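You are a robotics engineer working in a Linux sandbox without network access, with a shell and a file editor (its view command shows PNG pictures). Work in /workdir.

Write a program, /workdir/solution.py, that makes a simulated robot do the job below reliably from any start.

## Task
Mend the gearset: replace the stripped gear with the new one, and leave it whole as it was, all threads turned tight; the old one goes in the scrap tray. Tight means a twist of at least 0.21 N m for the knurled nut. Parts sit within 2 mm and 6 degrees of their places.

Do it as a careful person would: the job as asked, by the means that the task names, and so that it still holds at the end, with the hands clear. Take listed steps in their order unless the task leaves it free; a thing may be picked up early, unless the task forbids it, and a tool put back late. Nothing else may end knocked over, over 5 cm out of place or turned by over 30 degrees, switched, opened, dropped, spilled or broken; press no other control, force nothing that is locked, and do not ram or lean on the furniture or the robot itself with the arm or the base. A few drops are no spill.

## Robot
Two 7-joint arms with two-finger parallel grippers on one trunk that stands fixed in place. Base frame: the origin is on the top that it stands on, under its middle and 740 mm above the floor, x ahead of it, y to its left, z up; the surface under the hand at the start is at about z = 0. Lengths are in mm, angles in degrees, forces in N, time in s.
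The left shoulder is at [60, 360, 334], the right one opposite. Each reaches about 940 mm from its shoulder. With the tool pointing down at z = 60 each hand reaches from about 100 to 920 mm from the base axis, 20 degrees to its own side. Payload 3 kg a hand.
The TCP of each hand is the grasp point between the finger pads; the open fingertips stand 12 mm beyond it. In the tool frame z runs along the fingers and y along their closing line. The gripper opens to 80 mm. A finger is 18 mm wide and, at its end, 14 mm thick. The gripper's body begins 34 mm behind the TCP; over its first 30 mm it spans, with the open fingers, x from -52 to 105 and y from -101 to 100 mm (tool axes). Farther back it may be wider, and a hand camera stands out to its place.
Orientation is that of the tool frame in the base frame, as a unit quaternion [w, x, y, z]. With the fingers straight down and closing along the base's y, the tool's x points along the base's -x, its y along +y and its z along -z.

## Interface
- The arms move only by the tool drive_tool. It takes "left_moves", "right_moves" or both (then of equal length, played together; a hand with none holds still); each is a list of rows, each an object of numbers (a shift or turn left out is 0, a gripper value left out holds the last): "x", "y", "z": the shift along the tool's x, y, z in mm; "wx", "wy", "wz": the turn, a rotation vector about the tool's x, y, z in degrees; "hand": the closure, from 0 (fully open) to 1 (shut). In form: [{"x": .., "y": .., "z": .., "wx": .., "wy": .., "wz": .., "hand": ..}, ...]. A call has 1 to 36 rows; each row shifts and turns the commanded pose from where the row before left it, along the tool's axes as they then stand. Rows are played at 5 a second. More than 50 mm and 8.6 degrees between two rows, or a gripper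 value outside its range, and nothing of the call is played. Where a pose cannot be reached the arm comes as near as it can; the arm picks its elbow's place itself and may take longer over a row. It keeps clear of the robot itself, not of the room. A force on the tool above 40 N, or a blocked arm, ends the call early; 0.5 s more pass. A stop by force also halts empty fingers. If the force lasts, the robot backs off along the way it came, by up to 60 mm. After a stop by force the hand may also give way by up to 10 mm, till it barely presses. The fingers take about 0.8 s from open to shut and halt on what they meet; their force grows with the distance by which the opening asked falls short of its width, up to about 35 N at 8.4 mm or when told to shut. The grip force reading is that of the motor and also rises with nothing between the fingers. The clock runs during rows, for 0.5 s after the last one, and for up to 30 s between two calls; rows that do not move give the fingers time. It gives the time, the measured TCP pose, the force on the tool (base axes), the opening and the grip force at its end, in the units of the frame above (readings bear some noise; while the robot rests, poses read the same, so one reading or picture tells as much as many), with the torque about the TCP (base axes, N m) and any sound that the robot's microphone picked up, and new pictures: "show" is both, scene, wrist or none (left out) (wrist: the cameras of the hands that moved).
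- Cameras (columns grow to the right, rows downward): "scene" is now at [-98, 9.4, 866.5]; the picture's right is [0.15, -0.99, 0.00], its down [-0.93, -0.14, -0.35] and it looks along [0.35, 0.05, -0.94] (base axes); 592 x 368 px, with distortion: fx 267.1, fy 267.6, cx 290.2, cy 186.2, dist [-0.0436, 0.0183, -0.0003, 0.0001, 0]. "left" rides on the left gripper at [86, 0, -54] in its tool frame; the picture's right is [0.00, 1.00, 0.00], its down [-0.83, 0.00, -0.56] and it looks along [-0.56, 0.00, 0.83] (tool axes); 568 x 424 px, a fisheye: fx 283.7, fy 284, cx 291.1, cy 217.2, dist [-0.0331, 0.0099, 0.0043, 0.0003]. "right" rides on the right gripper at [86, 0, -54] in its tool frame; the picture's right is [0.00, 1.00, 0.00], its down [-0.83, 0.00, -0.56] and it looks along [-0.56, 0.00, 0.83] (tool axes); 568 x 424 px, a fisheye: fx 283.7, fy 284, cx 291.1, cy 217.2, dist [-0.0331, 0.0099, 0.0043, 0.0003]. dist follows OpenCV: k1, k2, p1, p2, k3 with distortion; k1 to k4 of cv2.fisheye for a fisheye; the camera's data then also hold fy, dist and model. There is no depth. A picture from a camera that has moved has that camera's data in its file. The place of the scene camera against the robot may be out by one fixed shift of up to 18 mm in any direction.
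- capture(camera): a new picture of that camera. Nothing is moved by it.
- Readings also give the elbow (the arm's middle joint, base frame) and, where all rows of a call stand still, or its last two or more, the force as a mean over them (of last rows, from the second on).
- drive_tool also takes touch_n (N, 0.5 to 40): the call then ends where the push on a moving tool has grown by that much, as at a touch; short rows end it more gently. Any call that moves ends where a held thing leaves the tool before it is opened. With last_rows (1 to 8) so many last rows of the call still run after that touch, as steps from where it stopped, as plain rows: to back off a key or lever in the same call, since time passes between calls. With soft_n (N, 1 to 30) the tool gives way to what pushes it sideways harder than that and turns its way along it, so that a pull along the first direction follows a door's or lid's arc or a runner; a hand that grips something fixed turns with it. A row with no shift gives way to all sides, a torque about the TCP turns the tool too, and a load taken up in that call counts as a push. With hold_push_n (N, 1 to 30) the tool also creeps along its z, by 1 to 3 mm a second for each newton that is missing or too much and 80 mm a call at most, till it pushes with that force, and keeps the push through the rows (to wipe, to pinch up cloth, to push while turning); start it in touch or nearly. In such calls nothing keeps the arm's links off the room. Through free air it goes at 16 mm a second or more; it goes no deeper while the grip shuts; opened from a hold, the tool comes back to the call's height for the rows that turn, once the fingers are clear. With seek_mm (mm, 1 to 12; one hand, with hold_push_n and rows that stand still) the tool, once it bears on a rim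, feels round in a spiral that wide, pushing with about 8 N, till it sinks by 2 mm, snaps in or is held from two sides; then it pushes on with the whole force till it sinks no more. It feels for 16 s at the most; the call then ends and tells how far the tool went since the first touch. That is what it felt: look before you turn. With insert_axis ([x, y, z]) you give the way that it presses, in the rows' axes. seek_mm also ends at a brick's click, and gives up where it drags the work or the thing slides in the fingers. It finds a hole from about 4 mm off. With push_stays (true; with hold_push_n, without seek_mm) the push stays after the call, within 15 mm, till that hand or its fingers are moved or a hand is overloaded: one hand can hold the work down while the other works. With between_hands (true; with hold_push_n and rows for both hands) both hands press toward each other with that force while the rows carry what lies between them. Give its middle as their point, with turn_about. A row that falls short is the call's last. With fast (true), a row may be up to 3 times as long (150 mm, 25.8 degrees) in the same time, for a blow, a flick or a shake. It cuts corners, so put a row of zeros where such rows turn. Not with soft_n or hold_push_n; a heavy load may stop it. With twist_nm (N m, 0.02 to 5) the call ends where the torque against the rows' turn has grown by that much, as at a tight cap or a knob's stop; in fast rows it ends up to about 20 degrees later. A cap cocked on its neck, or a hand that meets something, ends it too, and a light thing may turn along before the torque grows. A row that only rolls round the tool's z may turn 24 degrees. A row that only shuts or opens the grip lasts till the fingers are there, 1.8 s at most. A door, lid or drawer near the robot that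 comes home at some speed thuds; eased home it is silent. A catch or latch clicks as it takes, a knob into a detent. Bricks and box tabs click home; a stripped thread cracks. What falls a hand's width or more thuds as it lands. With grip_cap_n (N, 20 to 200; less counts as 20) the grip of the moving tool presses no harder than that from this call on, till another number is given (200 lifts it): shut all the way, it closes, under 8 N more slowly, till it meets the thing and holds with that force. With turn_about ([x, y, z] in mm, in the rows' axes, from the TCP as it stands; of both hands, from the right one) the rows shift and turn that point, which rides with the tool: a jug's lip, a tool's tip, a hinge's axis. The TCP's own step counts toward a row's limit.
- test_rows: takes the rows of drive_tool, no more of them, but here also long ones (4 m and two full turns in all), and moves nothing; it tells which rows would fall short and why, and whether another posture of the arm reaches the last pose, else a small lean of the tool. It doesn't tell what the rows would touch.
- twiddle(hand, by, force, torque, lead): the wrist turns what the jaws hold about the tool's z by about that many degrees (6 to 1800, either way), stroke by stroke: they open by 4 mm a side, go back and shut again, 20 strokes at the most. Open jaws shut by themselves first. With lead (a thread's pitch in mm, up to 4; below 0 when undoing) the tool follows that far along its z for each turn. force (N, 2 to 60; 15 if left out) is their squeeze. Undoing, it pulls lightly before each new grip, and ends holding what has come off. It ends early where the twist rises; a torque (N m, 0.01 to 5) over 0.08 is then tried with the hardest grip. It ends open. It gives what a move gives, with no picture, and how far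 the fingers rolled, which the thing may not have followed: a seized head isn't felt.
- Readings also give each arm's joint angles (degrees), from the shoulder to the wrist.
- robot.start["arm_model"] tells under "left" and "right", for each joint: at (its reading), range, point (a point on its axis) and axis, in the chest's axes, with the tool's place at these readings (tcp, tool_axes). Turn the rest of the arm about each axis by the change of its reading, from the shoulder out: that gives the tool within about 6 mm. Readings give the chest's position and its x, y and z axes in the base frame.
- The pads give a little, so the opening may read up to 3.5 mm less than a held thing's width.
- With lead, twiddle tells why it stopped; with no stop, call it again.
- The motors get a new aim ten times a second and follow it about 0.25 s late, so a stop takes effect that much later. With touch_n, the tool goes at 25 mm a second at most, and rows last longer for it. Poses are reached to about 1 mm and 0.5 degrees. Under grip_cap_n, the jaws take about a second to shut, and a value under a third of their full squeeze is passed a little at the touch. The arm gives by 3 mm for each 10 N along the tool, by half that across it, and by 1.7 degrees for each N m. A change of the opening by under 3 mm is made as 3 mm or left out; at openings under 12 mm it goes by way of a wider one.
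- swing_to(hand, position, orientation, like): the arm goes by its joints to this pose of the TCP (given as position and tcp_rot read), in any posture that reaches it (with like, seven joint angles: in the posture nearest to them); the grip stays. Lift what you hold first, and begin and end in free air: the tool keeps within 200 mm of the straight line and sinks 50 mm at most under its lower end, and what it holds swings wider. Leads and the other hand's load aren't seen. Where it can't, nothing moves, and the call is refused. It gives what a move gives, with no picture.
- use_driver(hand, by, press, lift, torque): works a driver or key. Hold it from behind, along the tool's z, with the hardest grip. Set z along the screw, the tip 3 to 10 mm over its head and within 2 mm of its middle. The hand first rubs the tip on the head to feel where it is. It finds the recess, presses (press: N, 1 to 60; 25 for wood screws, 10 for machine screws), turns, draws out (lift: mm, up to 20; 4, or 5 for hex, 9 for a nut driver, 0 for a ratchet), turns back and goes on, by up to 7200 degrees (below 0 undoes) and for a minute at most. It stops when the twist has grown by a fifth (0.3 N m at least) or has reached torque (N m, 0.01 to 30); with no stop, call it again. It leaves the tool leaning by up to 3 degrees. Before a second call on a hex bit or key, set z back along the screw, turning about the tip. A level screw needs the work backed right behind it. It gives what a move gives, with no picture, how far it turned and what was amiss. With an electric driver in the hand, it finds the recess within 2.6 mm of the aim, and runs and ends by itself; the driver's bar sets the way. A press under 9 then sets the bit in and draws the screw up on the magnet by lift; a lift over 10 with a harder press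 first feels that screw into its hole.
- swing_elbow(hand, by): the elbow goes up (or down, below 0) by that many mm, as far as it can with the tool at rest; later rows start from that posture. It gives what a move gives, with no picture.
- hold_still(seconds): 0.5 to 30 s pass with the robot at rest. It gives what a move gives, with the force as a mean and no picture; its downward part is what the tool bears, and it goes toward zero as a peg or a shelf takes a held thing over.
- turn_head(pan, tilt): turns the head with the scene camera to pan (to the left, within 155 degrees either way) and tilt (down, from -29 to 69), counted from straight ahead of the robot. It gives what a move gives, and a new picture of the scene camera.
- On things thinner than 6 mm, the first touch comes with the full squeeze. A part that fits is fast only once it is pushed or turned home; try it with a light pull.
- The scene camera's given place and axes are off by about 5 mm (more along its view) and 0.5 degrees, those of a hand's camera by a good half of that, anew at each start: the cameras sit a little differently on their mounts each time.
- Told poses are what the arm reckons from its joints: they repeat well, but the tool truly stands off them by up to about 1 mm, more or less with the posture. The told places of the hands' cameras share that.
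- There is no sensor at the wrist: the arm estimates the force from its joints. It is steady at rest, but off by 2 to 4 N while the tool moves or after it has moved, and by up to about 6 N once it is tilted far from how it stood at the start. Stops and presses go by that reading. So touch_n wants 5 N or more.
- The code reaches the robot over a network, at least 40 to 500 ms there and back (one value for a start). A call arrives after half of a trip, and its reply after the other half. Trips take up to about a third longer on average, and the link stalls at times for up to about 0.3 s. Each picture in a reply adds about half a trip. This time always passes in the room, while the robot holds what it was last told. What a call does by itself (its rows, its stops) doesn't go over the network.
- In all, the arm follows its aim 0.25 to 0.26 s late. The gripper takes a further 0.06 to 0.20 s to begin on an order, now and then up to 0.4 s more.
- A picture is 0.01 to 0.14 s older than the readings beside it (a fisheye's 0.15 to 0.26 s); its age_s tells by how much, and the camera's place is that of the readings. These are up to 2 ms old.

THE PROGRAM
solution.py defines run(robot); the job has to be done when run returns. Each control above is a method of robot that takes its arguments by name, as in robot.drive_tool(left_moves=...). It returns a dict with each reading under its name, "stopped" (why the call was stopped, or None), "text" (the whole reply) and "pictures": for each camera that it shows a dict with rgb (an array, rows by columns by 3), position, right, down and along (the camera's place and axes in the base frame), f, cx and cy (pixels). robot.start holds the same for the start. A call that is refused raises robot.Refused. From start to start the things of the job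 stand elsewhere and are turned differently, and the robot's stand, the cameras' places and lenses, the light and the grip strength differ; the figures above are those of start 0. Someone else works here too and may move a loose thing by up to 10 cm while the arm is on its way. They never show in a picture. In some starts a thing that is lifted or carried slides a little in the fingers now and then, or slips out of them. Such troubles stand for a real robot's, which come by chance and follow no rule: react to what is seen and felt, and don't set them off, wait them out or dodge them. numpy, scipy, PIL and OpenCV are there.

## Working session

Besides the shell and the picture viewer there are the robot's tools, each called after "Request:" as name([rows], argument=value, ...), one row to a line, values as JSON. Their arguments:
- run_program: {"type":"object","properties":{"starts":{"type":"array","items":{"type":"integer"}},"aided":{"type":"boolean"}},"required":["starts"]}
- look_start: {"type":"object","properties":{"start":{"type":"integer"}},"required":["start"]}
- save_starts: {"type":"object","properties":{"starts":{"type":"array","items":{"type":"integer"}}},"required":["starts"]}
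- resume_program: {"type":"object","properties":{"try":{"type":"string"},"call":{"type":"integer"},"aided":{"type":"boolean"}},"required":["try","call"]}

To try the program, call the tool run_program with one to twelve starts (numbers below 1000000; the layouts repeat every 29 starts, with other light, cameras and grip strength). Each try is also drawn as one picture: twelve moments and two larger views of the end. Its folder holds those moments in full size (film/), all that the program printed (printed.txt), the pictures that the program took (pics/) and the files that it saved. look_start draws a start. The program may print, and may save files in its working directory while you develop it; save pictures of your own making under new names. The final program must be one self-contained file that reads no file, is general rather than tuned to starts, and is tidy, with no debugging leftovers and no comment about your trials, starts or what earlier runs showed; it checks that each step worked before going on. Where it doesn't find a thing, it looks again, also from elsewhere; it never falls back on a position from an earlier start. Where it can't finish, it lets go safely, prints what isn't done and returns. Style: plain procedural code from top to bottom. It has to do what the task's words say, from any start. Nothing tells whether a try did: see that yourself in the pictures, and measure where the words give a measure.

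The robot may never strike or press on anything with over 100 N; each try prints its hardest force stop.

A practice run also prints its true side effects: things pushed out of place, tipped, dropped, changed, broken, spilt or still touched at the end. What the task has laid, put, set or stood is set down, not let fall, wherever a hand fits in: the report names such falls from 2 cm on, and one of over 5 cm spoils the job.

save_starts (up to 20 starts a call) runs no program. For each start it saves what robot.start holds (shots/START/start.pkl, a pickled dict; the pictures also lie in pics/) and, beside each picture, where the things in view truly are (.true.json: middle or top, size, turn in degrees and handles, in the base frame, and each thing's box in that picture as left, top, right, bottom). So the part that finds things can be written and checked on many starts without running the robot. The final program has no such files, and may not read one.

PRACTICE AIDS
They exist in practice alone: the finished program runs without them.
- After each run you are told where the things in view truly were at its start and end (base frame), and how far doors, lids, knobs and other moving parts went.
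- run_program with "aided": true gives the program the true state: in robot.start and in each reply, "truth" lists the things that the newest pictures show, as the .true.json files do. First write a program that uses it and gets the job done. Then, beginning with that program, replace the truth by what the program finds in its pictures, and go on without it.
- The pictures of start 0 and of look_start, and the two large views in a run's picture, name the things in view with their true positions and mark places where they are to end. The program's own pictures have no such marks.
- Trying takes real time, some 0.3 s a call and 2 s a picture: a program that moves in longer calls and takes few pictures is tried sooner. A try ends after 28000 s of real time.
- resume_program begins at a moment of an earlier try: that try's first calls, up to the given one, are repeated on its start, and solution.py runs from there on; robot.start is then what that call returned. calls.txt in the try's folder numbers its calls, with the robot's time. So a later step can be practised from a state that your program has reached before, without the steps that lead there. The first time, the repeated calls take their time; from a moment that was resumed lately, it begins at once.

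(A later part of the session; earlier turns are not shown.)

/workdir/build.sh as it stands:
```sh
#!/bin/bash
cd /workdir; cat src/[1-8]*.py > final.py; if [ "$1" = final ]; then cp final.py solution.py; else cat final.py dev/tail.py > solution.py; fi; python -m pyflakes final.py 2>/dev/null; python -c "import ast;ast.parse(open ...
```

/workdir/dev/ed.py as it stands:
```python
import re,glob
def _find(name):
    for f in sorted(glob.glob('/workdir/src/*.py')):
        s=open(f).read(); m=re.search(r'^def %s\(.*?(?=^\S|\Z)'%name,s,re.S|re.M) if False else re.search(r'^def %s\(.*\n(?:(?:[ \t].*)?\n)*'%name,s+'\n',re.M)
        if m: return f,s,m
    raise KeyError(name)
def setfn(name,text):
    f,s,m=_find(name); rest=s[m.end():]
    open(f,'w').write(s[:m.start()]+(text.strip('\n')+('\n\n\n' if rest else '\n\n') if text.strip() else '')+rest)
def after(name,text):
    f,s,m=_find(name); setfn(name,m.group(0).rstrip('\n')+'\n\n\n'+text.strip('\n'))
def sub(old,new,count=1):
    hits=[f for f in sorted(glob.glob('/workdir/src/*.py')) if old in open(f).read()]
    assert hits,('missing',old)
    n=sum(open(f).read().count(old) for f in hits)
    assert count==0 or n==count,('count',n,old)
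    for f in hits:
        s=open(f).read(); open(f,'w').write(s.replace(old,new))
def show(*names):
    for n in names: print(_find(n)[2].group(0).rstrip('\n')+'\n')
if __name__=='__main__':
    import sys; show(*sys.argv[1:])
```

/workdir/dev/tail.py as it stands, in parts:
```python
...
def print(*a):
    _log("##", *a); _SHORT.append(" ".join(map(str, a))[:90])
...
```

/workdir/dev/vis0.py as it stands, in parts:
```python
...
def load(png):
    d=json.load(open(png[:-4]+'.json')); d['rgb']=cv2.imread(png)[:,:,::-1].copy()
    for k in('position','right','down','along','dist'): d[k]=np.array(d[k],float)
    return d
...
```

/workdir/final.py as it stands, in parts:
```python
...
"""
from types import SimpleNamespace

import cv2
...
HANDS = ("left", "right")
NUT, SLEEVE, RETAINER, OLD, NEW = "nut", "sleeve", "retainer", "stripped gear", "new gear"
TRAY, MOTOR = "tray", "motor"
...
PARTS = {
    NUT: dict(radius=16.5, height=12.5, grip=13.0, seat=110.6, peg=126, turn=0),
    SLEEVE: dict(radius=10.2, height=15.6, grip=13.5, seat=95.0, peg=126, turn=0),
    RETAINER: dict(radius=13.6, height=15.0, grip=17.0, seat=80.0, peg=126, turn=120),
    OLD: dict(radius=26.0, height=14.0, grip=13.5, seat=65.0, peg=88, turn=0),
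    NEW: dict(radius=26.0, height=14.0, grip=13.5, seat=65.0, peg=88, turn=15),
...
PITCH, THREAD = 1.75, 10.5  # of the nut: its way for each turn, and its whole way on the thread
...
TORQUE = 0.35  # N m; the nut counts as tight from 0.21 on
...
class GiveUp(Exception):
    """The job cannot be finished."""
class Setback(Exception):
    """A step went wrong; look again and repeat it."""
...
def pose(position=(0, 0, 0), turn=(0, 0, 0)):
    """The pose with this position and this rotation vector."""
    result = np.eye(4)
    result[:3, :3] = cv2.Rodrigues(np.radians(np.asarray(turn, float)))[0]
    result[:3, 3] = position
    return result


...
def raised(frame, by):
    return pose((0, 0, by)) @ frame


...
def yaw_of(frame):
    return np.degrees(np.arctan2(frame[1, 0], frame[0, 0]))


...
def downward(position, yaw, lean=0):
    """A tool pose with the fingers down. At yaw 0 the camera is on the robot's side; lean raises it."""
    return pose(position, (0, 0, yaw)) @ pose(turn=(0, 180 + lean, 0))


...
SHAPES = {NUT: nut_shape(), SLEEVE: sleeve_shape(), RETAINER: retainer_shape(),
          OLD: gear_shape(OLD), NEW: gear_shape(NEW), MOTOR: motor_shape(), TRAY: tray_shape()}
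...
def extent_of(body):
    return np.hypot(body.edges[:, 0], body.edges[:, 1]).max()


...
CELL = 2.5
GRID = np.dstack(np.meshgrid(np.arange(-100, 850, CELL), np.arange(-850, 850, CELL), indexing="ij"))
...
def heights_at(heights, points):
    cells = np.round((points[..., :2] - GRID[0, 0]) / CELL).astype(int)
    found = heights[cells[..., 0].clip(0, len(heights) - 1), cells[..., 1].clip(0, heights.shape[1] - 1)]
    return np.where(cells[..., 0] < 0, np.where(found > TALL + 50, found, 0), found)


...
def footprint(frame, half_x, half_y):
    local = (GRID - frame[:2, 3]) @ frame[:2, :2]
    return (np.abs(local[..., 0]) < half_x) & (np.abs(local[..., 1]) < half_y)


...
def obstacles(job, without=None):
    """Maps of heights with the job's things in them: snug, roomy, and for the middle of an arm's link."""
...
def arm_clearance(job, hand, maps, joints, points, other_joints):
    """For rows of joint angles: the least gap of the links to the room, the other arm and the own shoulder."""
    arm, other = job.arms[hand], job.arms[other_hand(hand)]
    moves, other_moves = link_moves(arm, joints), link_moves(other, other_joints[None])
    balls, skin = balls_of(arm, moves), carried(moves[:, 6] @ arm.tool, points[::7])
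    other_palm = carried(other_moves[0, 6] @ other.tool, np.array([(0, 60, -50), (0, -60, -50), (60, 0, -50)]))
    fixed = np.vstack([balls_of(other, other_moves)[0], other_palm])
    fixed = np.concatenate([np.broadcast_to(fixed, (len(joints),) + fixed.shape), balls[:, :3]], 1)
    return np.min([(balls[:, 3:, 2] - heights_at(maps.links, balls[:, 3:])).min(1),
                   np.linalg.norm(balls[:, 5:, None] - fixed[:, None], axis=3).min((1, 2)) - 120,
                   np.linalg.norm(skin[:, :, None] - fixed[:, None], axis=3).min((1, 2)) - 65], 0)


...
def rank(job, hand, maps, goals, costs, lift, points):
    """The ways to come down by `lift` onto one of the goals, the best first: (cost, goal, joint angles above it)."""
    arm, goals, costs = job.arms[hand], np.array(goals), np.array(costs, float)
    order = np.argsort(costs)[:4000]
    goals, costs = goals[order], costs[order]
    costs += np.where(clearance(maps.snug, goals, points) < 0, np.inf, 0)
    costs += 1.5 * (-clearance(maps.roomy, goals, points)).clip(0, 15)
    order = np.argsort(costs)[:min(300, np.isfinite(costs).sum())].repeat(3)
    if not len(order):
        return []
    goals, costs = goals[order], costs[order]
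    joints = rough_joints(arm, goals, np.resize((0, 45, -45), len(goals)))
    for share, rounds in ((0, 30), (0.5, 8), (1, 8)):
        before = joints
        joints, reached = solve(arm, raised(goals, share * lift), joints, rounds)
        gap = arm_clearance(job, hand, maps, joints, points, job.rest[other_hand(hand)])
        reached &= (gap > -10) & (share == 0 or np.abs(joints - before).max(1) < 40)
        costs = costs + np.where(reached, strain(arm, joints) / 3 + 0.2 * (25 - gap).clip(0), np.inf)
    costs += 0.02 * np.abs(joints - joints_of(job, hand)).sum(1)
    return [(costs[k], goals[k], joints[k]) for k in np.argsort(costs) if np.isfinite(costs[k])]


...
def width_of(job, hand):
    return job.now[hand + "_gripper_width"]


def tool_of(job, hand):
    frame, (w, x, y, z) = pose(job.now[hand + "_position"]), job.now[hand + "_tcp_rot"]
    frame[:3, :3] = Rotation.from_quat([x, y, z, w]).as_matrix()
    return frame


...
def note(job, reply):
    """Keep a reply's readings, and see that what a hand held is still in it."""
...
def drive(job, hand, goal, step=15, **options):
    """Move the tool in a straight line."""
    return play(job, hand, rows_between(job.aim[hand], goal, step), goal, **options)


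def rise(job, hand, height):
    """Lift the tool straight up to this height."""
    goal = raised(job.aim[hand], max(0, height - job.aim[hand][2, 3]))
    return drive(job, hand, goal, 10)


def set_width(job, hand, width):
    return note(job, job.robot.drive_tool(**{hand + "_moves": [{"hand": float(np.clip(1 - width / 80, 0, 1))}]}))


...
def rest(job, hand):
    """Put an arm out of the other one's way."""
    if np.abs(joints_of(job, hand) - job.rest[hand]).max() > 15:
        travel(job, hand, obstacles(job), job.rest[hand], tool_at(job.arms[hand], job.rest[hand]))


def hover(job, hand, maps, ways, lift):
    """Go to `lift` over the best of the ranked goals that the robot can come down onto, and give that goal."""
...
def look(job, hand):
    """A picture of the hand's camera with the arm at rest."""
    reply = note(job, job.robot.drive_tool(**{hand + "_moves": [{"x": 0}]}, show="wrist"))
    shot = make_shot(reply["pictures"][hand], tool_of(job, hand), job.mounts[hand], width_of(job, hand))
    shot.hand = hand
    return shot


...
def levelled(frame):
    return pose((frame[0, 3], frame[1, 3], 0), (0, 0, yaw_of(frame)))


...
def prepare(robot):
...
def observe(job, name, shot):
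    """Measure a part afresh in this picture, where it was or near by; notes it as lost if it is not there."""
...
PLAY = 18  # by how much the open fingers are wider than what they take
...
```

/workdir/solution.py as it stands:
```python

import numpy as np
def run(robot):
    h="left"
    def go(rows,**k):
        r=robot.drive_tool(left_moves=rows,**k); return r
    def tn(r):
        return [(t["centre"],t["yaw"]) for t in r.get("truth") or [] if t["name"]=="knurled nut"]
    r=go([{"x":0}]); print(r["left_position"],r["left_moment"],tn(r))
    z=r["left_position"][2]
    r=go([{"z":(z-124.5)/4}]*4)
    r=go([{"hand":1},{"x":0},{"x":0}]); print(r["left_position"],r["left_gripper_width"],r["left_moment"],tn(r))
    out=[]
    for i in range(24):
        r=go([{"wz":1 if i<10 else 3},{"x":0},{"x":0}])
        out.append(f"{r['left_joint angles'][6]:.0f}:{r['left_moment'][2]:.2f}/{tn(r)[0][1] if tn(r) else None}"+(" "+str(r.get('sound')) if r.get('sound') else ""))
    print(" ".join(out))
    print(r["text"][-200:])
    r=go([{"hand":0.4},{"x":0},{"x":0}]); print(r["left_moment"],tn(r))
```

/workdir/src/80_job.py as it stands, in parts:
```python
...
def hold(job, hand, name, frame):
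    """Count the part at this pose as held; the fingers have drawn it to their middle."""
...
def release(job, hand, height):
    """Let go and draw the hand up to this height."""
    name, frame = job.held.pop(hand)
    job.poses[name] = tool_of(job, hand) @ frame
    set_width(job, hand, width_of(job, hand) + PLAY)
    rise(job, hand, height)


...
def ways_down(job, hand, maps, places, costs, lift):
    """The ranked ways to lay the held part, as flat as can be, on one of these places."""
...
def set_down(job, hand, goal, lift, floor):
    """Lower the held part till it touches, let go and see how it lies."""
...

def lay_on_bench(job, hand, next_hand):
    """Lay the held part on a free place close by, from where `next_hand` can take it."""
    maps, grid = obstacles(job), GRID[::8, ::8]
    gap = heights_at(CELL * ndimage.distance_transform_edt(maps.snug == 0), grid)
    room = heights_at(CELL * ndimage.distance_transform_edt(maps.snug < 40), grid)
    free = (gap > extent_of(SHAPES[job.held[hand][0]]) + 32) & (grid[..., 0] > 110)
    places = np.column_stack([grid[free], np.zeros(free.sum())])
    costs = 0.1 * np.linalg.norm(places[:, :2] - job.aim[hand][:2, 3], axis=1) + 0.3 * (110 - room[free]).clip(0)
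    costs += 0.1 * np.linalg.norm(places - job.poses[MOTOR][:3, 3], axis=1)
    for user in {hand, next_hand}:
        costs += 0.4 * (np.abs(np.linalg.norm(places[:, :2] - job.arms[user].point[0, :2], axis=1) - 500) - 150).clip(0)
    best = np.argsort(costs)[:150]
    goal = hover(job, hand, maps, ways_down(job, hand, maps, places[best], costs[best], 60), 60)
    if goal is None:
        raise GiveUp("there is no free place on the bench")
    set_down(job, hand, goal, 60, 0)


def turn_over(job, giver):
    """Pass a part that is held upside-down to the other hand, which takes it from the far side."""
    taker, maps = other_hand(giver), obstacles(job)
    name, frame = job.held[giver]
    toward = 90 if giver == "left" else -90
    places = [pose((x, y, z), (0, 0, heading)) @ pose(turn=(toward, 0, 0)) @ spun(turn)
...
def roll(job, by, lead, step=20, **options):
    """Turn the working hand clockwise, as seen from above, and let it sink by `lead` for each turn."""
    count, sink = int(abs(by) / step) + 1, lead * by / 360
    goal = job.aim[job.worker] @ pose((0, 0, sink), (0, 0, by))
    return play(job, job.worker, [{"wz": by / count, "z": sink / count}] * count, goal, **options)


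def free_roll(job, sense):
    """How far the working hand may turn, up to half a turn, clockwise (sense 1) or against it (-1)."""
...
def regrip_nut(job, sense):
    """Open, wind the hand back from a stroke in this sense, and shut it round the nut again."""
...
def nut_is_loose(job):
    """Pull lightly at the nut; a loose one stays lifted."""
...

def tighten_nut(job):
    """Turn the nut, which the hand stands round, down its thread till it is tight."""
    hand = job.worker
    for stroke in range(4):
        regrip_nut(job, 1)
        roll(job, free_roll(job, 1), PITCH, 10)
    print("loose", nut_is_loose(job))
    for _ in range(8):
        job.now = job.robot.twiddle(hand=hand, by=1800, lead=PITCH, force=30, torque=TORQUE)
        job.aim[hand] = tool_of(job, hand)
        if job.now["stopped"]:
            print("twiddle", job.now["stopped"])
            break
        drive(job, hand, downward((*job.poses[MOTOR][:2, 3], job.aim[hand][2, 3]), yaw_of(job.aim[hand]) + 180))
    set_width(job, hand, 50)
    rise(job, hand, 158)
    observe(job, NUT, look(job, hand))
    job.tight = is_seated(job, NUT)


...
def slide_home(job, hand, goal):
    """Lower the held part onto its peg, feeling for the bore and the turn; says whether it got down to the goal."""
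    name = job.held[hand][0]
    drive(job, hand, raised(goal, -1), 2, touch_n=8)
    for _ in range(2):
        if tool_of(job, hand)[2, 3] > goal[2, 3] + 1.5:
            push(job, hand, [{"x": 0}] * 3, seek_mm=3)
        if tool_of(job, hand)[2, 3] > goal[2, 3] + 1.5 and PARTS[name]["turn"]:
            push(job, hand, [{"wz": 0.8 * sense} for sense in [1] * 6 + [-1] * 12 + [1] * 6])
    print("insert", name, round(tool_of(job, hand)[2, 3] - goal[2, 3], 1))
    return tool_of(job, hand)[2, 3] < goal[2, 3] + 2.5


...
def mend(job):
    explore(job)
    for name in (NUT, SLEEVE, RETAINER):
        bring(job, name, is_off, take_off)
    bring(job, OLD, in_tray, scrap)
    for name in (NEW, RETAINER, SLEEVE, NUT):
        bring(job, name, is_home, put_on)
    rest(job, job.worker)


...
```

```bash
cd /workdir && python - <<'E'
exec(open('dev/ed.py').read().split("if __name__")[0])
sub("axis=3).min((1, 2)) - 120,","axis=3).min((1, 2)) - 145,")
sub("axis=3).min((1, 2)) - 65], 0)","axis=3).min((1, 2)) - 80], 0)")
sub("0.2 * (25 - gap).clip(0)","0.3 * (25 - gap).clip(0)")
setfn("lay_on_bench",'''
def lay_on_bench(job, hand, next_hand):
    """Lay the held part on a free place close by, from where `next_hand` can take it."""
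    maps, grid = obstacles(job), GRID[::8, ::8]
    gap = heights_at(CELL * ndimage.distance_transform_edt(maps.snug == 0), grid)
    room = heights_at(CELL * ndimage.distance_transform_edt(maps.snug < 40), grid)
    free = (gap > extent_of(SHAPES[job.held[hand][0]]) + 32) & (grid[..., 0] > 110)
    places = np.column_stack([grid[free], np.zeros(free.sum())])
    costs = 0.1 * np.linalg.norm(places[:, :2] - job.aim[hand][:2, 3], axis=1) + 0.3 * (110 - room[free]).clip(0)
    costs += 0.1 * np.linalg.norm(places - job.poses[MOTOR][:3, 3], axis=1)
    for user in HANDS:
        span = np.linalg.norm(places[:, :2] - job.arms[user].point[0, :2], axis=1)
        costs += 0.4 * (np.abs(span - 500) - 150).clip(0) if user in (hand, next_hand) else 0.4 * (290 - span).clip(0)
    best = np.argsort(costs)[:150]
    ways = ways_down(job, hand, maps, places[best], costs[best], 60) if len(best) else []
    if not ways:
        raise GiveUp("there is no free place on the bench")
    goal = hover(job, hand, maps, ways, 60)
    if goal is None:
        job.room[footprint(levelled(ways[0][1]), 30, 30)] += 1
        raise Setback("the hand does not get to the free place")
    set_down(job, hand, goal, 60, 0)
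''')
setfn("tighten_nut",'''
def twiddle_nut(job):
    """Let the wrist turn the nut on; gives how far it turned before the torque was reached, or None."""
    hand = job.worker
    drive(job, hand, downward((*job.poses[MOTOR][:2, 3], job.aim[hand][2, 3]), yaw_of(job.aim[hand]) + 180))
    reply = note(job, job.robot.twiddle(hand=hand, by=1800, lead=PITCH, force=30, torque=TORQUE))
    job.aim[hand] = tool_of(job, hand)
    print("tw", reply["fingers rolled"], (reply["stopped"] or "")[-25:])
    return reply["fingers rolled"] if "rose to the torque" in (reply["stopped"] or "") else None


def tighten_nut(job):
    """Turn the nut, which the hand stands round, down its thread till it is tight and turns no further."""
    hand, firm = job.worker, False
    for _ in range(4):
        regrip_nut(job, 1)
        roll(job, free_roll(job, 1), PITCH, 10)
    if nut_is_loose(job):
        hold(job, hand, NUT, pose((*job.aim[hand][:2, 3], job.aim[hand][2, 3] - PARTS[NUT]["grip"])))
        rise(job, hand, 155)
        raise Setback("the nut did not take to its thread")
    for _ in range(6):
        turned = twiddle_nut(job)
        firm = turned is not None and abs(turned) < 30
        if firm:
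            break
    set_width(job, hand, 50)
    rise(job, hand, 158)
    observe(job, NUT, look(job, hand))
    job.tight = firm
''')
setfn("run",'''
def let_go(job, hand):
    """Put down what the hand holds, at worst right below it, and draw the arm back."""
    for lay in (lay_on_bench, lay_on_bench, lay_below):
        if hand in job.held:
            with suppress(Setback, GiveUp, job.robot.Refused):
                lay(job, hand, hand)
    with suppress(Setback, job.robot.Refused):
        set_width(job, hand, min(80, width_of(job, hand) + PLAY))
        rise(job, hand, 170)
        if job.room is not None:
            rest(job, hand)


def lay_below(job, hand, _):
    height = job.aim[hand][2, 3]
    drive(job, hand, raised(job.aim[hand], -height), 3, touch_n=6)
    release(job, hand, height)


def run(robot):
    job = prepare(robot)
    try:
        mend(job)
        print("The gearset is mended.")
    except (GiveUp, Setback, robot.Refused) as trouble:
        print("Not done:", trouble)
    for hand in HANDS:
        let_go(job, hand)
''')
sub("    rest(job, job.worker)\n","")
sub("from types import SimpleNamespace\n","from contextlib import suppress\nfrom types import SimpleNamespace\n")
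sub('''    print("insert", name, round(tool_of(job, hand)[2, 3] - goal[2, 3], 1))\n''','')
E
./build.sh; python - <<'E'
import pickle
rec=pickle.load(open('/workdir/runs/014_start19/rec.pkl','rb'))
print({k:v for k,v in rec['calls'][291][2].items() if not k.startswith(('left','right','text'))})
E
```

```text
1699 final.py
{'stopped': 'the twist at the wrist rose to the torque asked for', 'time_s': 621.2, 'chest position': [0.1, -0.0, 333.9], 'chest axes': [[1.0, 0.0, 0.0], [0.0, 1.0, 0.0], [0.0, 0.0, 1.0]], 'head pan, tilt': [5.7, 65.3], 'fingers rolled': 544.0, 'strokes': 6, 'truth': [{'name': 'new gear', 'centre': [209.0, -40.0, 72.0], 'size': [52.0, 52.0, 14.0], 'yaw': -135.0, 'tilt': 0, 'foot_top_z': [65.0, 79.0]}, {'name': 'planet gear', 'centre': [263.0, -71.0, 72.0], 'size': [52.0, 52.0, 14.0], 'yaw': -90.0, 'tilt': 0, 'foot_top_z': [65.0, 79.0]}, {'name': 'planet gear', 'centre': [263.0, -9.0, 72.0], 'size': [52.0, 52.0, 14.0], 'yaw': -90.0, 'tilt': 0, 'foot_top_z': [65.0, 79.0]}, {'name': 'retainer plate', 'centre': [236.0, -40.0, 87.0], 'size': [80.0, 71.0, 15.0], 'yaw': -90.0, 'tilt': 0, 'foot_top_z': [80.0, 95.0]}, {'name': 'spacer sleeve', 'centre': [245.0, -40.0, 103.0], 'size': [21.0, 20.0, 16.0], 'yaw': -90.0, 'tilt': 0, 'foot_top_z': [95.0, 111.0]}, {'name': 'knurled nut', 'centre': [245.0, -40.0, 117.0], 'size': [33.0, 33.0, 13.0], 'yaw': -112.0, 'tilt': 0, 'foot_top_z': [111.0, 124.0]}, {'name': 'stripped gear', 'centre': [290.0, 178.0, 11.0], 'size': [52.0, 52.0, 14.0], 'yaw': -135.0, 'tilt': 0, 'foot_top_z': [4.0, 18.0]}, {'name': 'scrap', 'top': [283.0, 183.0, 4.0], 'size': [124.0, 94.0], 'yaw': -110.0}, {'name': 'scrap tray', 'centre': [283.0, 183.0, 14.0], 'size': [130.0, 100.0, 28.0], 'yaw': -110.0, 'tilt': 0, 'foot_top_z': [0.0, 28.0]}, {'name':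 'gear leaflet', 'centre': [538.0, 59.0, 133.0], 'size': [420.0, 193.0, 265.0], 'yaw': -89.0, 'tilt': 0, 'foot_top_z': [0.0, 265.0]}, {'name': 'enamel mug', 'centre': [235.0, -410.0, 40.0], 'size': [118.0, 86.0, 80.0], 'yaw': -177.0, 'tilt': 0, 'foot_top_z': [0.0, 80.0], 'handles': [[178.0, -413.0, 51.0]]}, {'name': 'yellow parts bin', 'centre': [620.0, -510.0, 63.0], 'size': [150.0, 235.0, 125.0], 'yaw': -87.0, 'tilt': 0, 'foot_top_z': [0.0, 125.0], 'handles': [[506.0, -516.0, 65.0]]}], 'pictures': {}}
```

Request:
run_program(starts=[0,1,2,4,5,6,8,9,10,11,12,13], aided=true)

```text
start 0: the program ran to its end; ended at 719 s after 346 calls; force stops 0; side effects: none; picture: runs/016_start0/film.png
truly, at the start (base frame, mm): new gear middle [113.0, -166.0, 7.0], turned -23.0 degrees; planet gear middle [263.0, 29.0, 72.0], turned -90.0 degrees; planet gear middle [263.0, 91.0, 72.0], turned -90.0 degrees; retainer plate middle [236.0, 60.0, 87.0], turned -90.0 degrees; spacer sleeve middle [245.0, 60.0, 103.0], turned -90.0 degrees; knurled nut middle [245.0, 60.0, 117.0], turned -90.0 degrees; stripped gear middle [209.0, 60.0, 72.0], turned -90.0 degrees; scrap top [267.0, 249.0, 4.0], turned -62.0 degrees; lid middle [690.0, 420.0, 153.0], turned -90.0 degrees; gear leaflet middle [560.0, 32.0, 133.0], turned -98.0 degrees; lubricant can middle [690.0, 420.0, 81.0], turned -90.0 degrees; scrap tray middle [267.0, 249.0, 14.0], turned -62.0 degrees; yellow parts bin middle [620.0, -410.0, 63.0], turned -87.0 degrees
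truly, at the end (base frame, mm): new gear middle [208.0, 60.0, 72.0], turned -15.0 degrees; planet gear middle [263.0, 29.0, 72.0], turned -90.0 degrees; planet gear middle [263.0, 91.0, 72.0], turned -90.0 degrees; retainer plate middle [236.0, 60.0, 87.0], turned -90.0 degrees; spacer sleeve middle [245.0, 60.0, 103.0], turned -107.0 degrees; knurled nut middle [245.0, 60.0, 117.0], turned -120.0 degrees; stripped gear middle [264.0, 248.0, 11.0], turned -91.0 degrees; scrap top [267.0, 249.0, 4.0], turned -62.0 degrees; lid middle [690.0, 420.0, 153.0], turned -90.0 degrees; yellow parts bin middle [620.0, -410.0, 63.0], turned -87.0 degrees; lubricant can middle [690.0, 420.0, 81.0], turned -90.0 degrees; enamel mug middle [235.0, -310.0, 40.0], turned -177.0 degrees
tw 930.0  | tw 492.0 e to the torque asked for | tw 1.0 e to the torque asked for | The gearset is mended. cpu 73

start 1: the program ran to its end; ended at 434 s after 228 calls; force stops 0; side effects: none; picture: runs/016_start1/film.png
truly, at the start (base frame, mm): new gear middle [145.0, -212.0, 7.0], turned -22.0 degrees; planet gear middle [213.0, -71.0, 72.0], turned -90.0 degrees; planet gear middle [213.0, -9.0, 72.0], turned -90.0 degrees; retainer plate middle [186.0, -40.0, 87.0], turned -90.0 degrees; knurled nut middle [195.0, -40.0, 117.0], turned -90.0 degrees; stripped gear middle [159.0, -40.0, 72.0], turned -90.0 degrees; scrap top [118.0, 152.0, 4.0], turned -66.0 degrees; lid middle [640.0, 320.0, 153.0], turned -90.0 degrees; gear leaflet middle [476.0, 33.0, 133.0], turned -91.0 degrees; lubricant can middle [640.0, 320.0, 81.0], turned -90.0 degrees; yellow parts bin middle [570.0, -510.0, 63.0], turned -87.0 degrees
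truly, at the end (base frame, mm): new gear middle [145.0, -212.0, 7.0], turned -22.0 degrees; planet gear middle [213.0, -71.0, 72.0], turned -90.0 degrees; planet gear middle [213.0, -8.0, 72.0], turned -90.0 degrees; retainer plate middle [331.0, -250.0, 8.0], turned -90.0 degrees; spacer sleeve middle [300.0, 50.0, 8.0], turned -90.0 degrees; knurled nut middle [279.0, -170.0, 7.0], turned 150.0 degrees; stripped gear middle [118.0, 150.0, 11.0], turned -60.0 degrees; scrap top [118.0, 152.0, 4.0], turned -66.0 degrees; lid middle [640.0, 320.0, 153.0], turned -90.0 degrees; lubricant can middle [640.0, 320.0, 81.0], turned -90.0 degrees; yellow parts bin middle [570.0, -510.0, 63.0], turned -87.0 degrees
Not done: no hand gets at the new gear cpu 50

start 2: the program ran to its end; ended at 813 s after 333 calls; force stops 0; side effects: none; picture: runs/016_start2/film.png
truly, at the start (base frame, mm): new gear middle [81.0, -77.0, 7.0], turned 140.0 degrees; planet gear middle [263.0, -121.0, 72.0], turned -90.0 degrees; planet gear middle [263.0, -58.0, 72.0], turned -90.0 degrees; retainer plate middle [236.0, -90.0, 87.0], turned -90.0 degrees; spacer sleeve middle [245.0, -90.0, 103.0], turned -90.0 degrees; knurled nut middle [245.0, -90.0, 117.0], turned -90.0 degrees; stripped gear middle [209.0, -90.0, 72.0], turned -90.0 degrees; scrap top [160.0, 59.0, 4.0], turned -123.0 degrees; lid middle [690.0, 270.0, 153.0], turned -90.0 degrees; enamel mug middle [235.0, -460.0, 40.0], turned -177.0 degrees; gear leaflet middle [517.0, -139.0, 133.0], turned -80.0 degrees; lubricant can middle [690.0, 270.0, 81.0], turned -90.0 degrees; yellow parts bin middle [620.0, -560.0, 63.0], turned -87.0 degrees
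truly, at the end (base frame, mm): new gear middle [209.0, -90.0, 72.0], turned -166.0 degrees; planet gear middle [263.0, -121.0, 72.0], turned -90.0 degrees; planet gear middle [263.0, -58.0, 72.0], turned -90.0 degrees; retainer plate middle [236.0, -90.0, 87.0], turned -90.0 degrees; spacer sleeve middle [245.0, -90.0, 103.0], turned -32.0 degrees; knurled nut middle [245.0, -90.0, 117.0], turned 48.0 degrees; stripped gear middle [165.0, 55.0, 11.0], turned -105.0 degrees; scrap top [160.0, 59.0, 4.0], turned -123.0 degrees; lid middle [690.0, 270.0, 153.0], turned -90.0 degrees; gear leaflet middle [517.0, -139.0, 133.0], turned -80.0 degrees; lubricant can middle [690.0, 270.0, 81.0], turned -90.0 degrees; yellow parts bin middle [620.0, -560.0, 63.0], turned -87.0 degrees; enamel mug middle [235.0, -460.0, 40.0], turned -177.0 degrees
tw 1040.0  | tw 414.0 e to the torque asked for | tw 479.0  | tw 1.0 e to the torque asked for | The gearset is mended. cpu 65

start 4: the program ran to its end; ended at 724 s after 336 calls; force stops 0; side effects: none; picture: runs/016_start4/film.png
truly, at the start (base frame, mm): new gear middle [161.0, -116.0, 7.0], turned -159.0 degrees; planet gear middle [213.0, 29.0, 72.0], turned -90.0 degrees; planet gear middle [213.0, 91.0, 72.0], turned -90.0 degrees; retainer plate middle [186.0, 60.0, 87.0], turned -90.0 degrees; spacer sleeve middle [195.0, 60.0, 103.0], turned -90.0 degrees; knurled nut middle [195.0, 60.0, 117.0], turned -90.0 degrees; stripped gear middle [159.0, 60.0, 72.0], turned -90.0 degrees; scrap top [232.0, 286.0, 4.0], turned -93.0 degrees; lid middle [640.0, 420.0, 153.0], turned -90.0 degrees; lubricant can middle [640.0, 420.0, 81.0], turned -90.0 degrees; gear leaflet middle [449.0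, 162.0, 133.0], turned -79.0 degrees; scrap tray middle [232.0, 286.0, 14.0], turned -93.0 degrees
truly, at the end (base frame, mm): new gear middle [159.0, 60.0, 72.0], turned 120.0 degrees; planet gear middle [213.0, 29.0, 72.0], turned -90.0 degrees; planet gear middle [213.0, 91.0, 72.0], turned -90.0 degrees; retainer plate middle [186.0, 60.0, 87.0], turned -90.0 degrees; spacer sleeve middle [195.0, 60.0, 103.0], turned 60.0 degrees; knurled nut middle [195.0, 60.0, 117.0], turned 24.0 degrees; stripped gear middle [229.0, 285.0, 11.0], turned -75.0 degrees; scrap top [232.0, 286.0, 4.0], turned -93.0 degrees; lid middle [640.0, 420.0, 153.0], turned -90.0 degrees; lubricant can middle [640.0, 420.0, 81.0], turned -90.0 degrees; gear leaflet middle [449.0, 162.0, 133.0], turned -79.0 degrees; yellow parts bin middle [570.0, -410.0, 63.0], turned -87.0 degrees
tw 940.0  | tw 550.0 e to the torque asked for | tw 28.0 e to the torque asked for | The gearset is mended. cpu 65

start 5: the program ran to its end; ended at 614 s after 304 calls; force stops 0; side effects: none; picture: runs/016_start5/film.png
truly, at the start (base frame, mm): new gear middle [332.0, -243.0, 7.0], turned 75.0 degrees; planet gear middle [263.0, -71.0, 72.0], turned -90.0 degrees; planet gear middle [263.0, -9.0, 72.0], turned -90.0 degrees; retainer plate middle [236.0, -40.0, 87.0], turned -90.0 degrees; spacer sleeve middle [245.0, -40.0, 103.0], turned -90.0 degrees; knurled nut middle [245.0, -40.0, 117.0], turned -90.0 degrees; stripped gear middle [209.0, -40.0, 72.0], turned -90.0 degrees; scrap top [227.0, 152.0, 4.0], turned -110.0 degrees; gear leaflet middle [545.0, 55.0, 133.0], turned -94.0 degrees; lid middle [690.0, 320.0, 153.0], turned -90.0 degrees; lubricant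 can middle [690.0, 320.0, 81.0], turned -90.0 degrees; enamel mug middle [235.0, -410.0, 40.0], turned -177.0 degrees
truly, at the end (base frame, mm): new gear middle [209.0, -40.0, 72.0], turned 136.0 degrees; planet gear middle [263.0, -71.0, 72.0], turned -90.0 degrees; planet gear middle [263.0, -9.0, 72.0], turned -90.0 degrees; retainer plate middle [236.0, -40.0, 87.0], turned -90.0 degrees; spacer sleeve middle [245.0, -40.0, 103.0], turned -61.0 degrees; knurled nut middle [245.0, -40.0, 117.0], turned -49.0 degrees; stripped gear middle [237.0, 148.0, 11.0], turned -135.0 degrees; scrap top [227.0, 152.0, 4.0], turned -110.0 degrees; lid middle [690.0, 320.0, 153.0], turned -90.0 degrees; lubricant can middle [690.0, 320.0, 81.0], turned -90.0 degrees; yellow parts bin middle [620.0, -510.0, 63.0], turned -87.0 degrees; enamel mug middle [235.0, -410.0, 40.0], turned -177.0 degrees; gear leaflet middle [545.0, 55.0, 133.0], turned -94.0 degrees
tw 1010.0  | tw 455.0 e to the torque asked for | tw 1.0 e to the torque asked for | The gearset is mended. cpu 54

start 6: the program ran to its end; ended at 898 s after 542 calls; force stops 0; side effects: none; picture: runs/016_start6/film.png
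truly, at the start (base frame, mm): new gear middle [194.0, -254.0, 7.0], turned -106.0 degrees; planet gear middle [263.0, -71.0, 72.0], turned -90.0 degrees; planet gear middle [263.0, -8.0, 72.0], turned -90.0 degrees; retainer plate middle [236.0, -40.0, 87.0], turned -90.0 degrees; spacer sleeve middle [245.0, -40.0, 103.0], turned -90.0 degrees; knurled nut middle [245.0, -40.0, 117.0], turned -90.0 degrees; stripped gear middle [209.0, -40.0, 72.0], turned -90.0 degrees; scrap top [263.0, 152.0, 4.0], turned -96.0 degrees; lid middle [690.0, 320.0, 153.0], turned -90.0 degrees; lubricant can middle [690.0, 320.0, 81.0], turned -90.0 degrees; yellow parts bin middle [620.0, -510.0, 63.0], turned -87.0 degrees; enamel mug middle [235.0, -410.0, 40.0], turned -177.0 degrees; gear leaflet middle [450.0, -19.0, 133.0], turned -94.0 degrees
truly, at the end (base frame, mm): new gear middle [140.0, 89.0, 7.0], turned -68.0 degrees; planet gear middle [263.0, -71.0, 72.0], turned -90.0 degrees; planet gear middle [263.0, -8.0, 72.0], turned -90.0 degrees; retainer plate middle [452.0, 305.0, 8.0], turned -60.0 degrees; spacer sleeve middle [139.0, -110.0, 8.0], turned -60.0 degrees; knurled nut middle [280.0, -170.0, 7.0], turned -44.0 degrees; stripped gear middle [265.0, 152.0, 11.0], turned 59.0 degrees; scrap top [263.0, 152.0, 4.0], turned -96.0 degrees; lid middle [690.0, 320.0, 153.0], turned -90.0 degrees; lubricant can middle [690.0, 320.0, 81.0], turned -90.0 degrees; yellow parts bin middle [620.0, -510.0, 63.0], turned -87.0 degrees; enamel mug middle [235.0, -410.0, 40.0], turned -177.0 degrees
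Setback: the new gear is not where it was | Not done: the new gear could not be brought to its place cpu 172

start 8: the program ran to its end; ended at 711 s after 317 calls; force stops 0; side effects: none; picture: runs/016_start8/film.png
truly, at the start (base frame, mm): new gear middle [181.0, -196.0, 7.0], turned 40.0 degrees; planet gear middle [263.0, -71.0, 72.0], turned -90.0 degrees; planet gear middle [263.0, -9.0, 72.0], turned -90.0 degrees; retainer plate middle [236.0, -40.0, 87.0], turned -90.0 degrees; spacer sleeve middle [245.0, -40.0, 103.0], turned -90.0 degrees; knurled nut middle [245.0, -40.0, 117.0], turned -90.0 degrees; stripped gear middle [209.0, -40.0, 72.0], turned -90.0 degrees; scrap top [135.0, 141.0, 4.0], turned -80.0 degrees; lid middle [690.0, 320.0, 153.0], turned -90.0 degrees; gear leaflet middle [533.0, -96.0, 133.0], turned -104.0 degrees; yellow parts bin middle [620.0, -510.0, 63.0], turned -87.0 degrees; lubricant can middle [690.0, 320.0, 81.0], turned -90.0 degrees; enamel mug middle [235.0, -410.0, 40.0], turned -177.0 degrees
truly, at the end (base frame, mm): new gear middle [209.0, -40.0, 72.0], turned 105.0 degrees; planet gear middle [263.0, -71.0, 72.0], turned -90.0 degrees; planet gear middle [263.0, -9.0, 72.0], turned -90.0 degrees; retainer plate middle [236.0, -40.0, 87.0], turned -90.0 degrees; spacer sleeve middle [245.0, -40.0, 103.0], turned -105.0 degrees; knurled nut middle [245.0, -40.0, 117.0], turned 42.0 degrees; stripped gear middle [136.0, 140.0, 11.0], turned 60.0 degrees; scrap top [135.0, 141.0, 4.0], turned -80.0 degrees; lid middle [690.0, 320.0, 153.0], turned -90.0 degrees; lubricant can middle [690.0, 320.0, 81.0], turned -90.0 degrees; gear leaflet middle [533.0, -96.0, 133.0],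 turned -104.0 degrees; yellow parts bin middle [620.0, -510.0, 63.0], turned -87.0 degrees; enamel mug middle [235.0, -410.0, 40.0], turned -177.0 degrees
tw 1010.0  | tw 476.0 e to the torque asked for | tw 1.0 e to the torque asked for | The gearset is mended. cpu 56

start 9: the program ran to its end; ended at 666 s after 327 calls; force stops 0; side effects: none; picture: runs/016_start9/film.png
truly, at the start (base frame, mm): new gear middle [310.0, -232.0, 7.0], turned 115.0 degrees; planet gear middle [263.0, -71.0, 72.0], turned -90.0 degrees; planet gear middle [263.0, -9.0, 72.0], turned -90.0 degrees; retainer plate middle [236.0, -40.0, 87.0], turned -90.0 degrees; spacer sleeve middle [245.0, -40.0, 103.0], turned -90.0 degrees; knurled nut middle [245.0, -40.0, 117.0], turned -90.0 degrees; stripped gear middle [209.0, -40.0, 72.0], turned -90.0 degrees; scrap top [320.0, 188.0, 4.0], turned -111.0 degrees; lid middle [690.0, 320.0, 153.0], turned -90.0 degrees; gear leaflet middle [520.0, -168.0, 133.0], turned -71.0 degrees; lubricant can middle [690.0, 320.0, 81.0], turned -90.0 degrees; yellow parts bin middle [620.0, -510.0, 63.0], turned -87.0 degrees
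truly, at the end (base frame, mm): new gear middle [209.0, -40.0, 72.0], turned 136.0 degrees; planet gear middle [263.0, -71.0, 72.0], turned -90.0 degrees; planet gear middle [263.0, -9.0, 72.0], turned -90.0 degrees; retainer plate middle [236.0, -40.0, 87.0], turned -90.0 degrees; spacer sleeve middle [245.0, -40.0, 103.0], turned 165.0 degrees; knurled nut middle [245.0, -40.0, 117.0], turned 86.0 degrees; stripped gear middle [325.0, 186.0, 11.0], turned -90.0 degrees; scrap top [320.0, 188.0, 4.0], turned -111.0 degrees; lid middle [690.0, 320.0, 153.0], turned -90.0 degrees; gear leaflet middle [530.0, -157.0, 133.0], turned -75.0 degrees; lubricant can middle [690.0, 320.0, 81.0], turned -90.0 degrees; yellow parts bin middle [620.0, -510.0, 63.0], turned -87.0 degrees; enamel mug middle [235.0, -410.0, 40.0], turned -177.0 degrees
Setback: the retainer slipped from the fingers | tw 1010.0  | tw 429.0 e to the torque asked for | tw 1.0 e to the torque asked for | The gearset is mended. cpu 70

start 10: the program ran to its end; ended at 1207 s after 706 calls; force stops 0; side effects: none; picture: runs/016_start10/film.png
truly, at the start (base frame, mm): new gear middle [399.0, -200.0, 7.0], turned 101.0 degrees; planet gear middle [263.0, -71.0, 72.0], turned -90.0 degrees; planet gear middle [263.0, -9.0, 72.0], turned -90.0 degrees; retainer plate middle [236.0, -40.0, 87.0], turned -90.0 degrees; spacer sleeve middle [245.0, -40.0, 103.0], turned -90.0 degrees; knurled nut middle [245.0, -40.0, 117.0], turned -90.0 degrees; stripped gear middle [209.0, -40.0, 72.0], turned -90.0 degrees; scrap top [130.0, 166.0, 4.0], turned -80.0 degrees; lid middle [690.0, 320.0, 153.0], turned -90.0 degrees; lubricant can middle [690.0, 320.0, 81.0], turned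 -90.0 degrees; yellow parts bin middle [620.0, -510.0, 63.0], turned -87.0 degrees; gear leaflet middle [439.0, 71.0, 133.0], turned -82.0 degrees; enamel mug middle [235.0, -410.0, 40.0], turned -177.0 degrees
truly, at the end (base frame, mm): new gear middle [399.0, -200.0, 7.0], turned 101.0 degrees; planet gear middle [263.0, -71.0, 72.0], turned -90.0 degrees; planet gear middle [263.0, -9.0, 72.0], turned -90.0 degrees; retainer plate middle [192.0, -210.0, 8.0], turned -90.0 degrees; spacer sleeve middle [141.0, -90.0, 8.0], turned -63.0 degrees; knurled nut middle [301.0, -190.0, 7.0], turned -43.0 degrees; stripped gear middle [121.0, -10.0, 7.0], turned -60.0 degrees; scrap top [130.0, 166.0, 4.0], turned -80.0 degrees; lid middle [690.0, 320.0, 153.0], turned -90.0 degrees; lubricant can middle [690.0, 320.0, 81.0], turned -90.0 degrees; yellow parts bin middle [620.0, -510.0, 63.0], turned -87.0 degrees; enamel mug middle [235.0, -410.0, 40.0], turned -177.0 degrees; gear leaflet middle [439.0, 71.0, 133.0], turned -82.0 degrees
Not done: the stripped gear could not be brought to its place cpu 161

start 11: the program ran to its end; ended at 739 s after 300 calls; force stops 0; side effects: none; picture: runs/016_start11/film.png
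truly, at the start (base frame, mm): new gear middle [356.0, 27.0, 7.0], turned 154.0 degrees; planet gear middle [263.0, -71.0, 72.0], turned -90.0 degrees; planet gear middle [263.0, -9.0, 72.0], turned -90.0 degrees; retainer plate middle [236.0, -40.0, 87.0], turned -90.0 degrees; spacer sleeve middle [245.0, -40.0, 103.0], turned -90.0 degrees; knurled nut middle [245.0, -40.0, 117.0], turned -90.0 degrees; stripped gear middle [209.0, -40.0, 72.0], turned -90.0 degrees; scrap top [210.0, 193.0, 4.0], turned -83.0 degrees; lid middle [690.0, 320.0, 153.0], turned -90.0 degrees; gear leaflet middle [525.0, 39.0, 133.0], turned -86.0 degrees; lubricant can middle [690.0, 320.0, 81.0], turned -90.0 degrees; scrap tray middle [210.0, 193.0, 14.0], turned -83.0 degrees
truly, at the end (base frame, mm): new gear middle [209.0, -40.0, 72.0], turned 165.0 degrees; planet gear middle [263.0, -71.0, 72.0], turned -90.0 degrees; planet gear middle [263.0, -9.0, 72.0], turned -90.0 degrees; retainer plate middle [236.0, -40.0, 87.0], turned -90.0 degrees; spacer sleeve middle [245.0, -40.0, 103.0], turned -76.0 degrees; knurled nut middle [245.0, -40.0, 117.0], turned -124.0 degrees; stripped gear middle [213.0, 193.0, 11.0], turned 75.0 degrees; scrap top [210.0, 193.0, 4.0], turned -83.0 degrees; lid middle [690.0, 320.0, 153.0], turned -90.0 degrees; lubricant can middle [690.0, 320.0, 81.0], turned -90.0 degrees; yellow parts bin middle [620.0, -510.0, 63.0], turned -87.0 degrees; enamel mug middle [235.0, -410.0, 40.0], turned -177.0 degrees
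tw 1010.0  | tw 457.0 e to the torque asked for | tw 23.0 e to the torque asked for | The gearset is mended. cpu 55

start 12: the program ran to its end; ended at 349 s after 206 calls; force stops 0; side effects: none; picture: runs/016_start12/film.png
truly, at the start (base frame, mm): new gear middle [45.0, -207.0, 7.0], turned 152.0 degrees; planet gear middle [263.0, -171.0, 72.0], turned -90.0 degrees; planet gear middle [263.0, -108.0, 72.0], turned -90.0 degrees; retainer plate middle [236.0, -140.0, 87.0], turned -90.0 degrees; spacer sleeve middle [245.0, -140.0, 103.0], turned -90.0 degrees; knurled nut middle [245.0, -140.0, 117.0], turned -90.0 degrees; stripped gear middle [209.0, -140.0, 72.0], turned -90.0 degrees; scrap top [160.0, 38.0, 4.0], turned -78.0 degrees; gear leaflet middle [512.0, -172.0, 133.0], turned -96.0 degrees; enamel mug middle [235.0, -510.0, 40.0], turned -177.0 degrees; yellow parts bin middle [620.0, -610.0, 63.0], turned -87.0 degrees; lid middle [690.0, 220.0, 153.0], turned -90.0 degrees
truly, at the end (base frame, mm): new gear middle [45.0, -207.0, 7.0], turned 152.0 degrees; planet gear middle [263.0, -171.0, 72.0], turned -90.0 degrees; planet gear middle [263.0, -108.0, 72.0], turned -90.0 degrees; retainer plate middle [352.0, 105.0, 8.0], turned -59.0 degrees; spacer sleeve middle [260.0, 30.0, 8.0], turned -24.0 degrees; knurled nut middle [320.0, 10.0, 7.0], turned -74.0 degrees; stripped gear middle [163.0, 38.0, 11.0], turned -105.0 degrees; scrap top [160.0, 38.0, 4.0], turned -78.0 degrees; lid middle [690.0, 220.0, 153.0], turned -90.0 degrees; gear leaflet middle [512.0, -172.0, 133.0], turned -96.0 degrees; lubricant can middle [690.0, 220.0, 81.0], turned -90.0 degrees
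Not done: no hand gets at the new gear cpu 40

start 13: the program ran to its end; ended at 404 s after 218 calls; force stops 0; side effects: none; picture: runs/016_start13/film.png
truly, at the start (base frame, mm): new gear middle [39.0, -87.0, 7.0], turned -10.0 degrees; planet gear middle [213.0, -21.0, 72.0], turned -90.0 degrees; planet gear middle [213.0, 42.0, 72.0], turned -90.0 degrees; retainer plate middle [186.0, 10.0, 87.0], turned -90.0 degrees; knurled nut middle [195.0, 10.0, 117.0], turned -90.0 degrees; stripped gear middle [159.0, 10.0, 72.0], turned -90.0 degrees; scrap top [189.0, 228.0, 4.0], turned -106.0 degrees; lid middle [640.0, 370.0, 153.0], turned -90.0 degrees; gear leaflet middle [377.0, -13.0, 133.0], turned -90.0 degrees; lubricant can middle [640.0, 370.0, 81.0], turned -90.0 degrees
truly, at the end (base frame, mm): new gear middle [39.0, -87.0, 7.0], turned -10.0 degrees; planet gear middle [213.0, -21.0, 72.0], turned -90.0 degrees; planet gear middle [213.0, 42.0, 72.0], turned -90.0 degrees; retainer plate middle [576.0, -163.0, 8.0], turned -150.0 degrees; knurled nut middle [601.0, -71.0, 7.0], turned 47.0 degrees; stripped gear middle [195.0, 226.0, 11.0], turned -105.0 degrees; scrap top [189.0, 228.0, 4.0], turned -106.0 degrees; scrap tray middle [189.0, 228.0, 14.0], turned -106.0 degrees; lid middle [640.0, 370.0, 153.0], turned -90.0 degrees; gear leaflet middle [355.0, -16.0, 133.0], turned -93.0 degrees; lubricant can middle [640.0, 370.0, 81.0], turned -90.0 degrees; thumb nut middle [200.0, 605.0, 7.0], turned -90.0 degrees
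Not done: no hand gets at the new gear cpu 42
```

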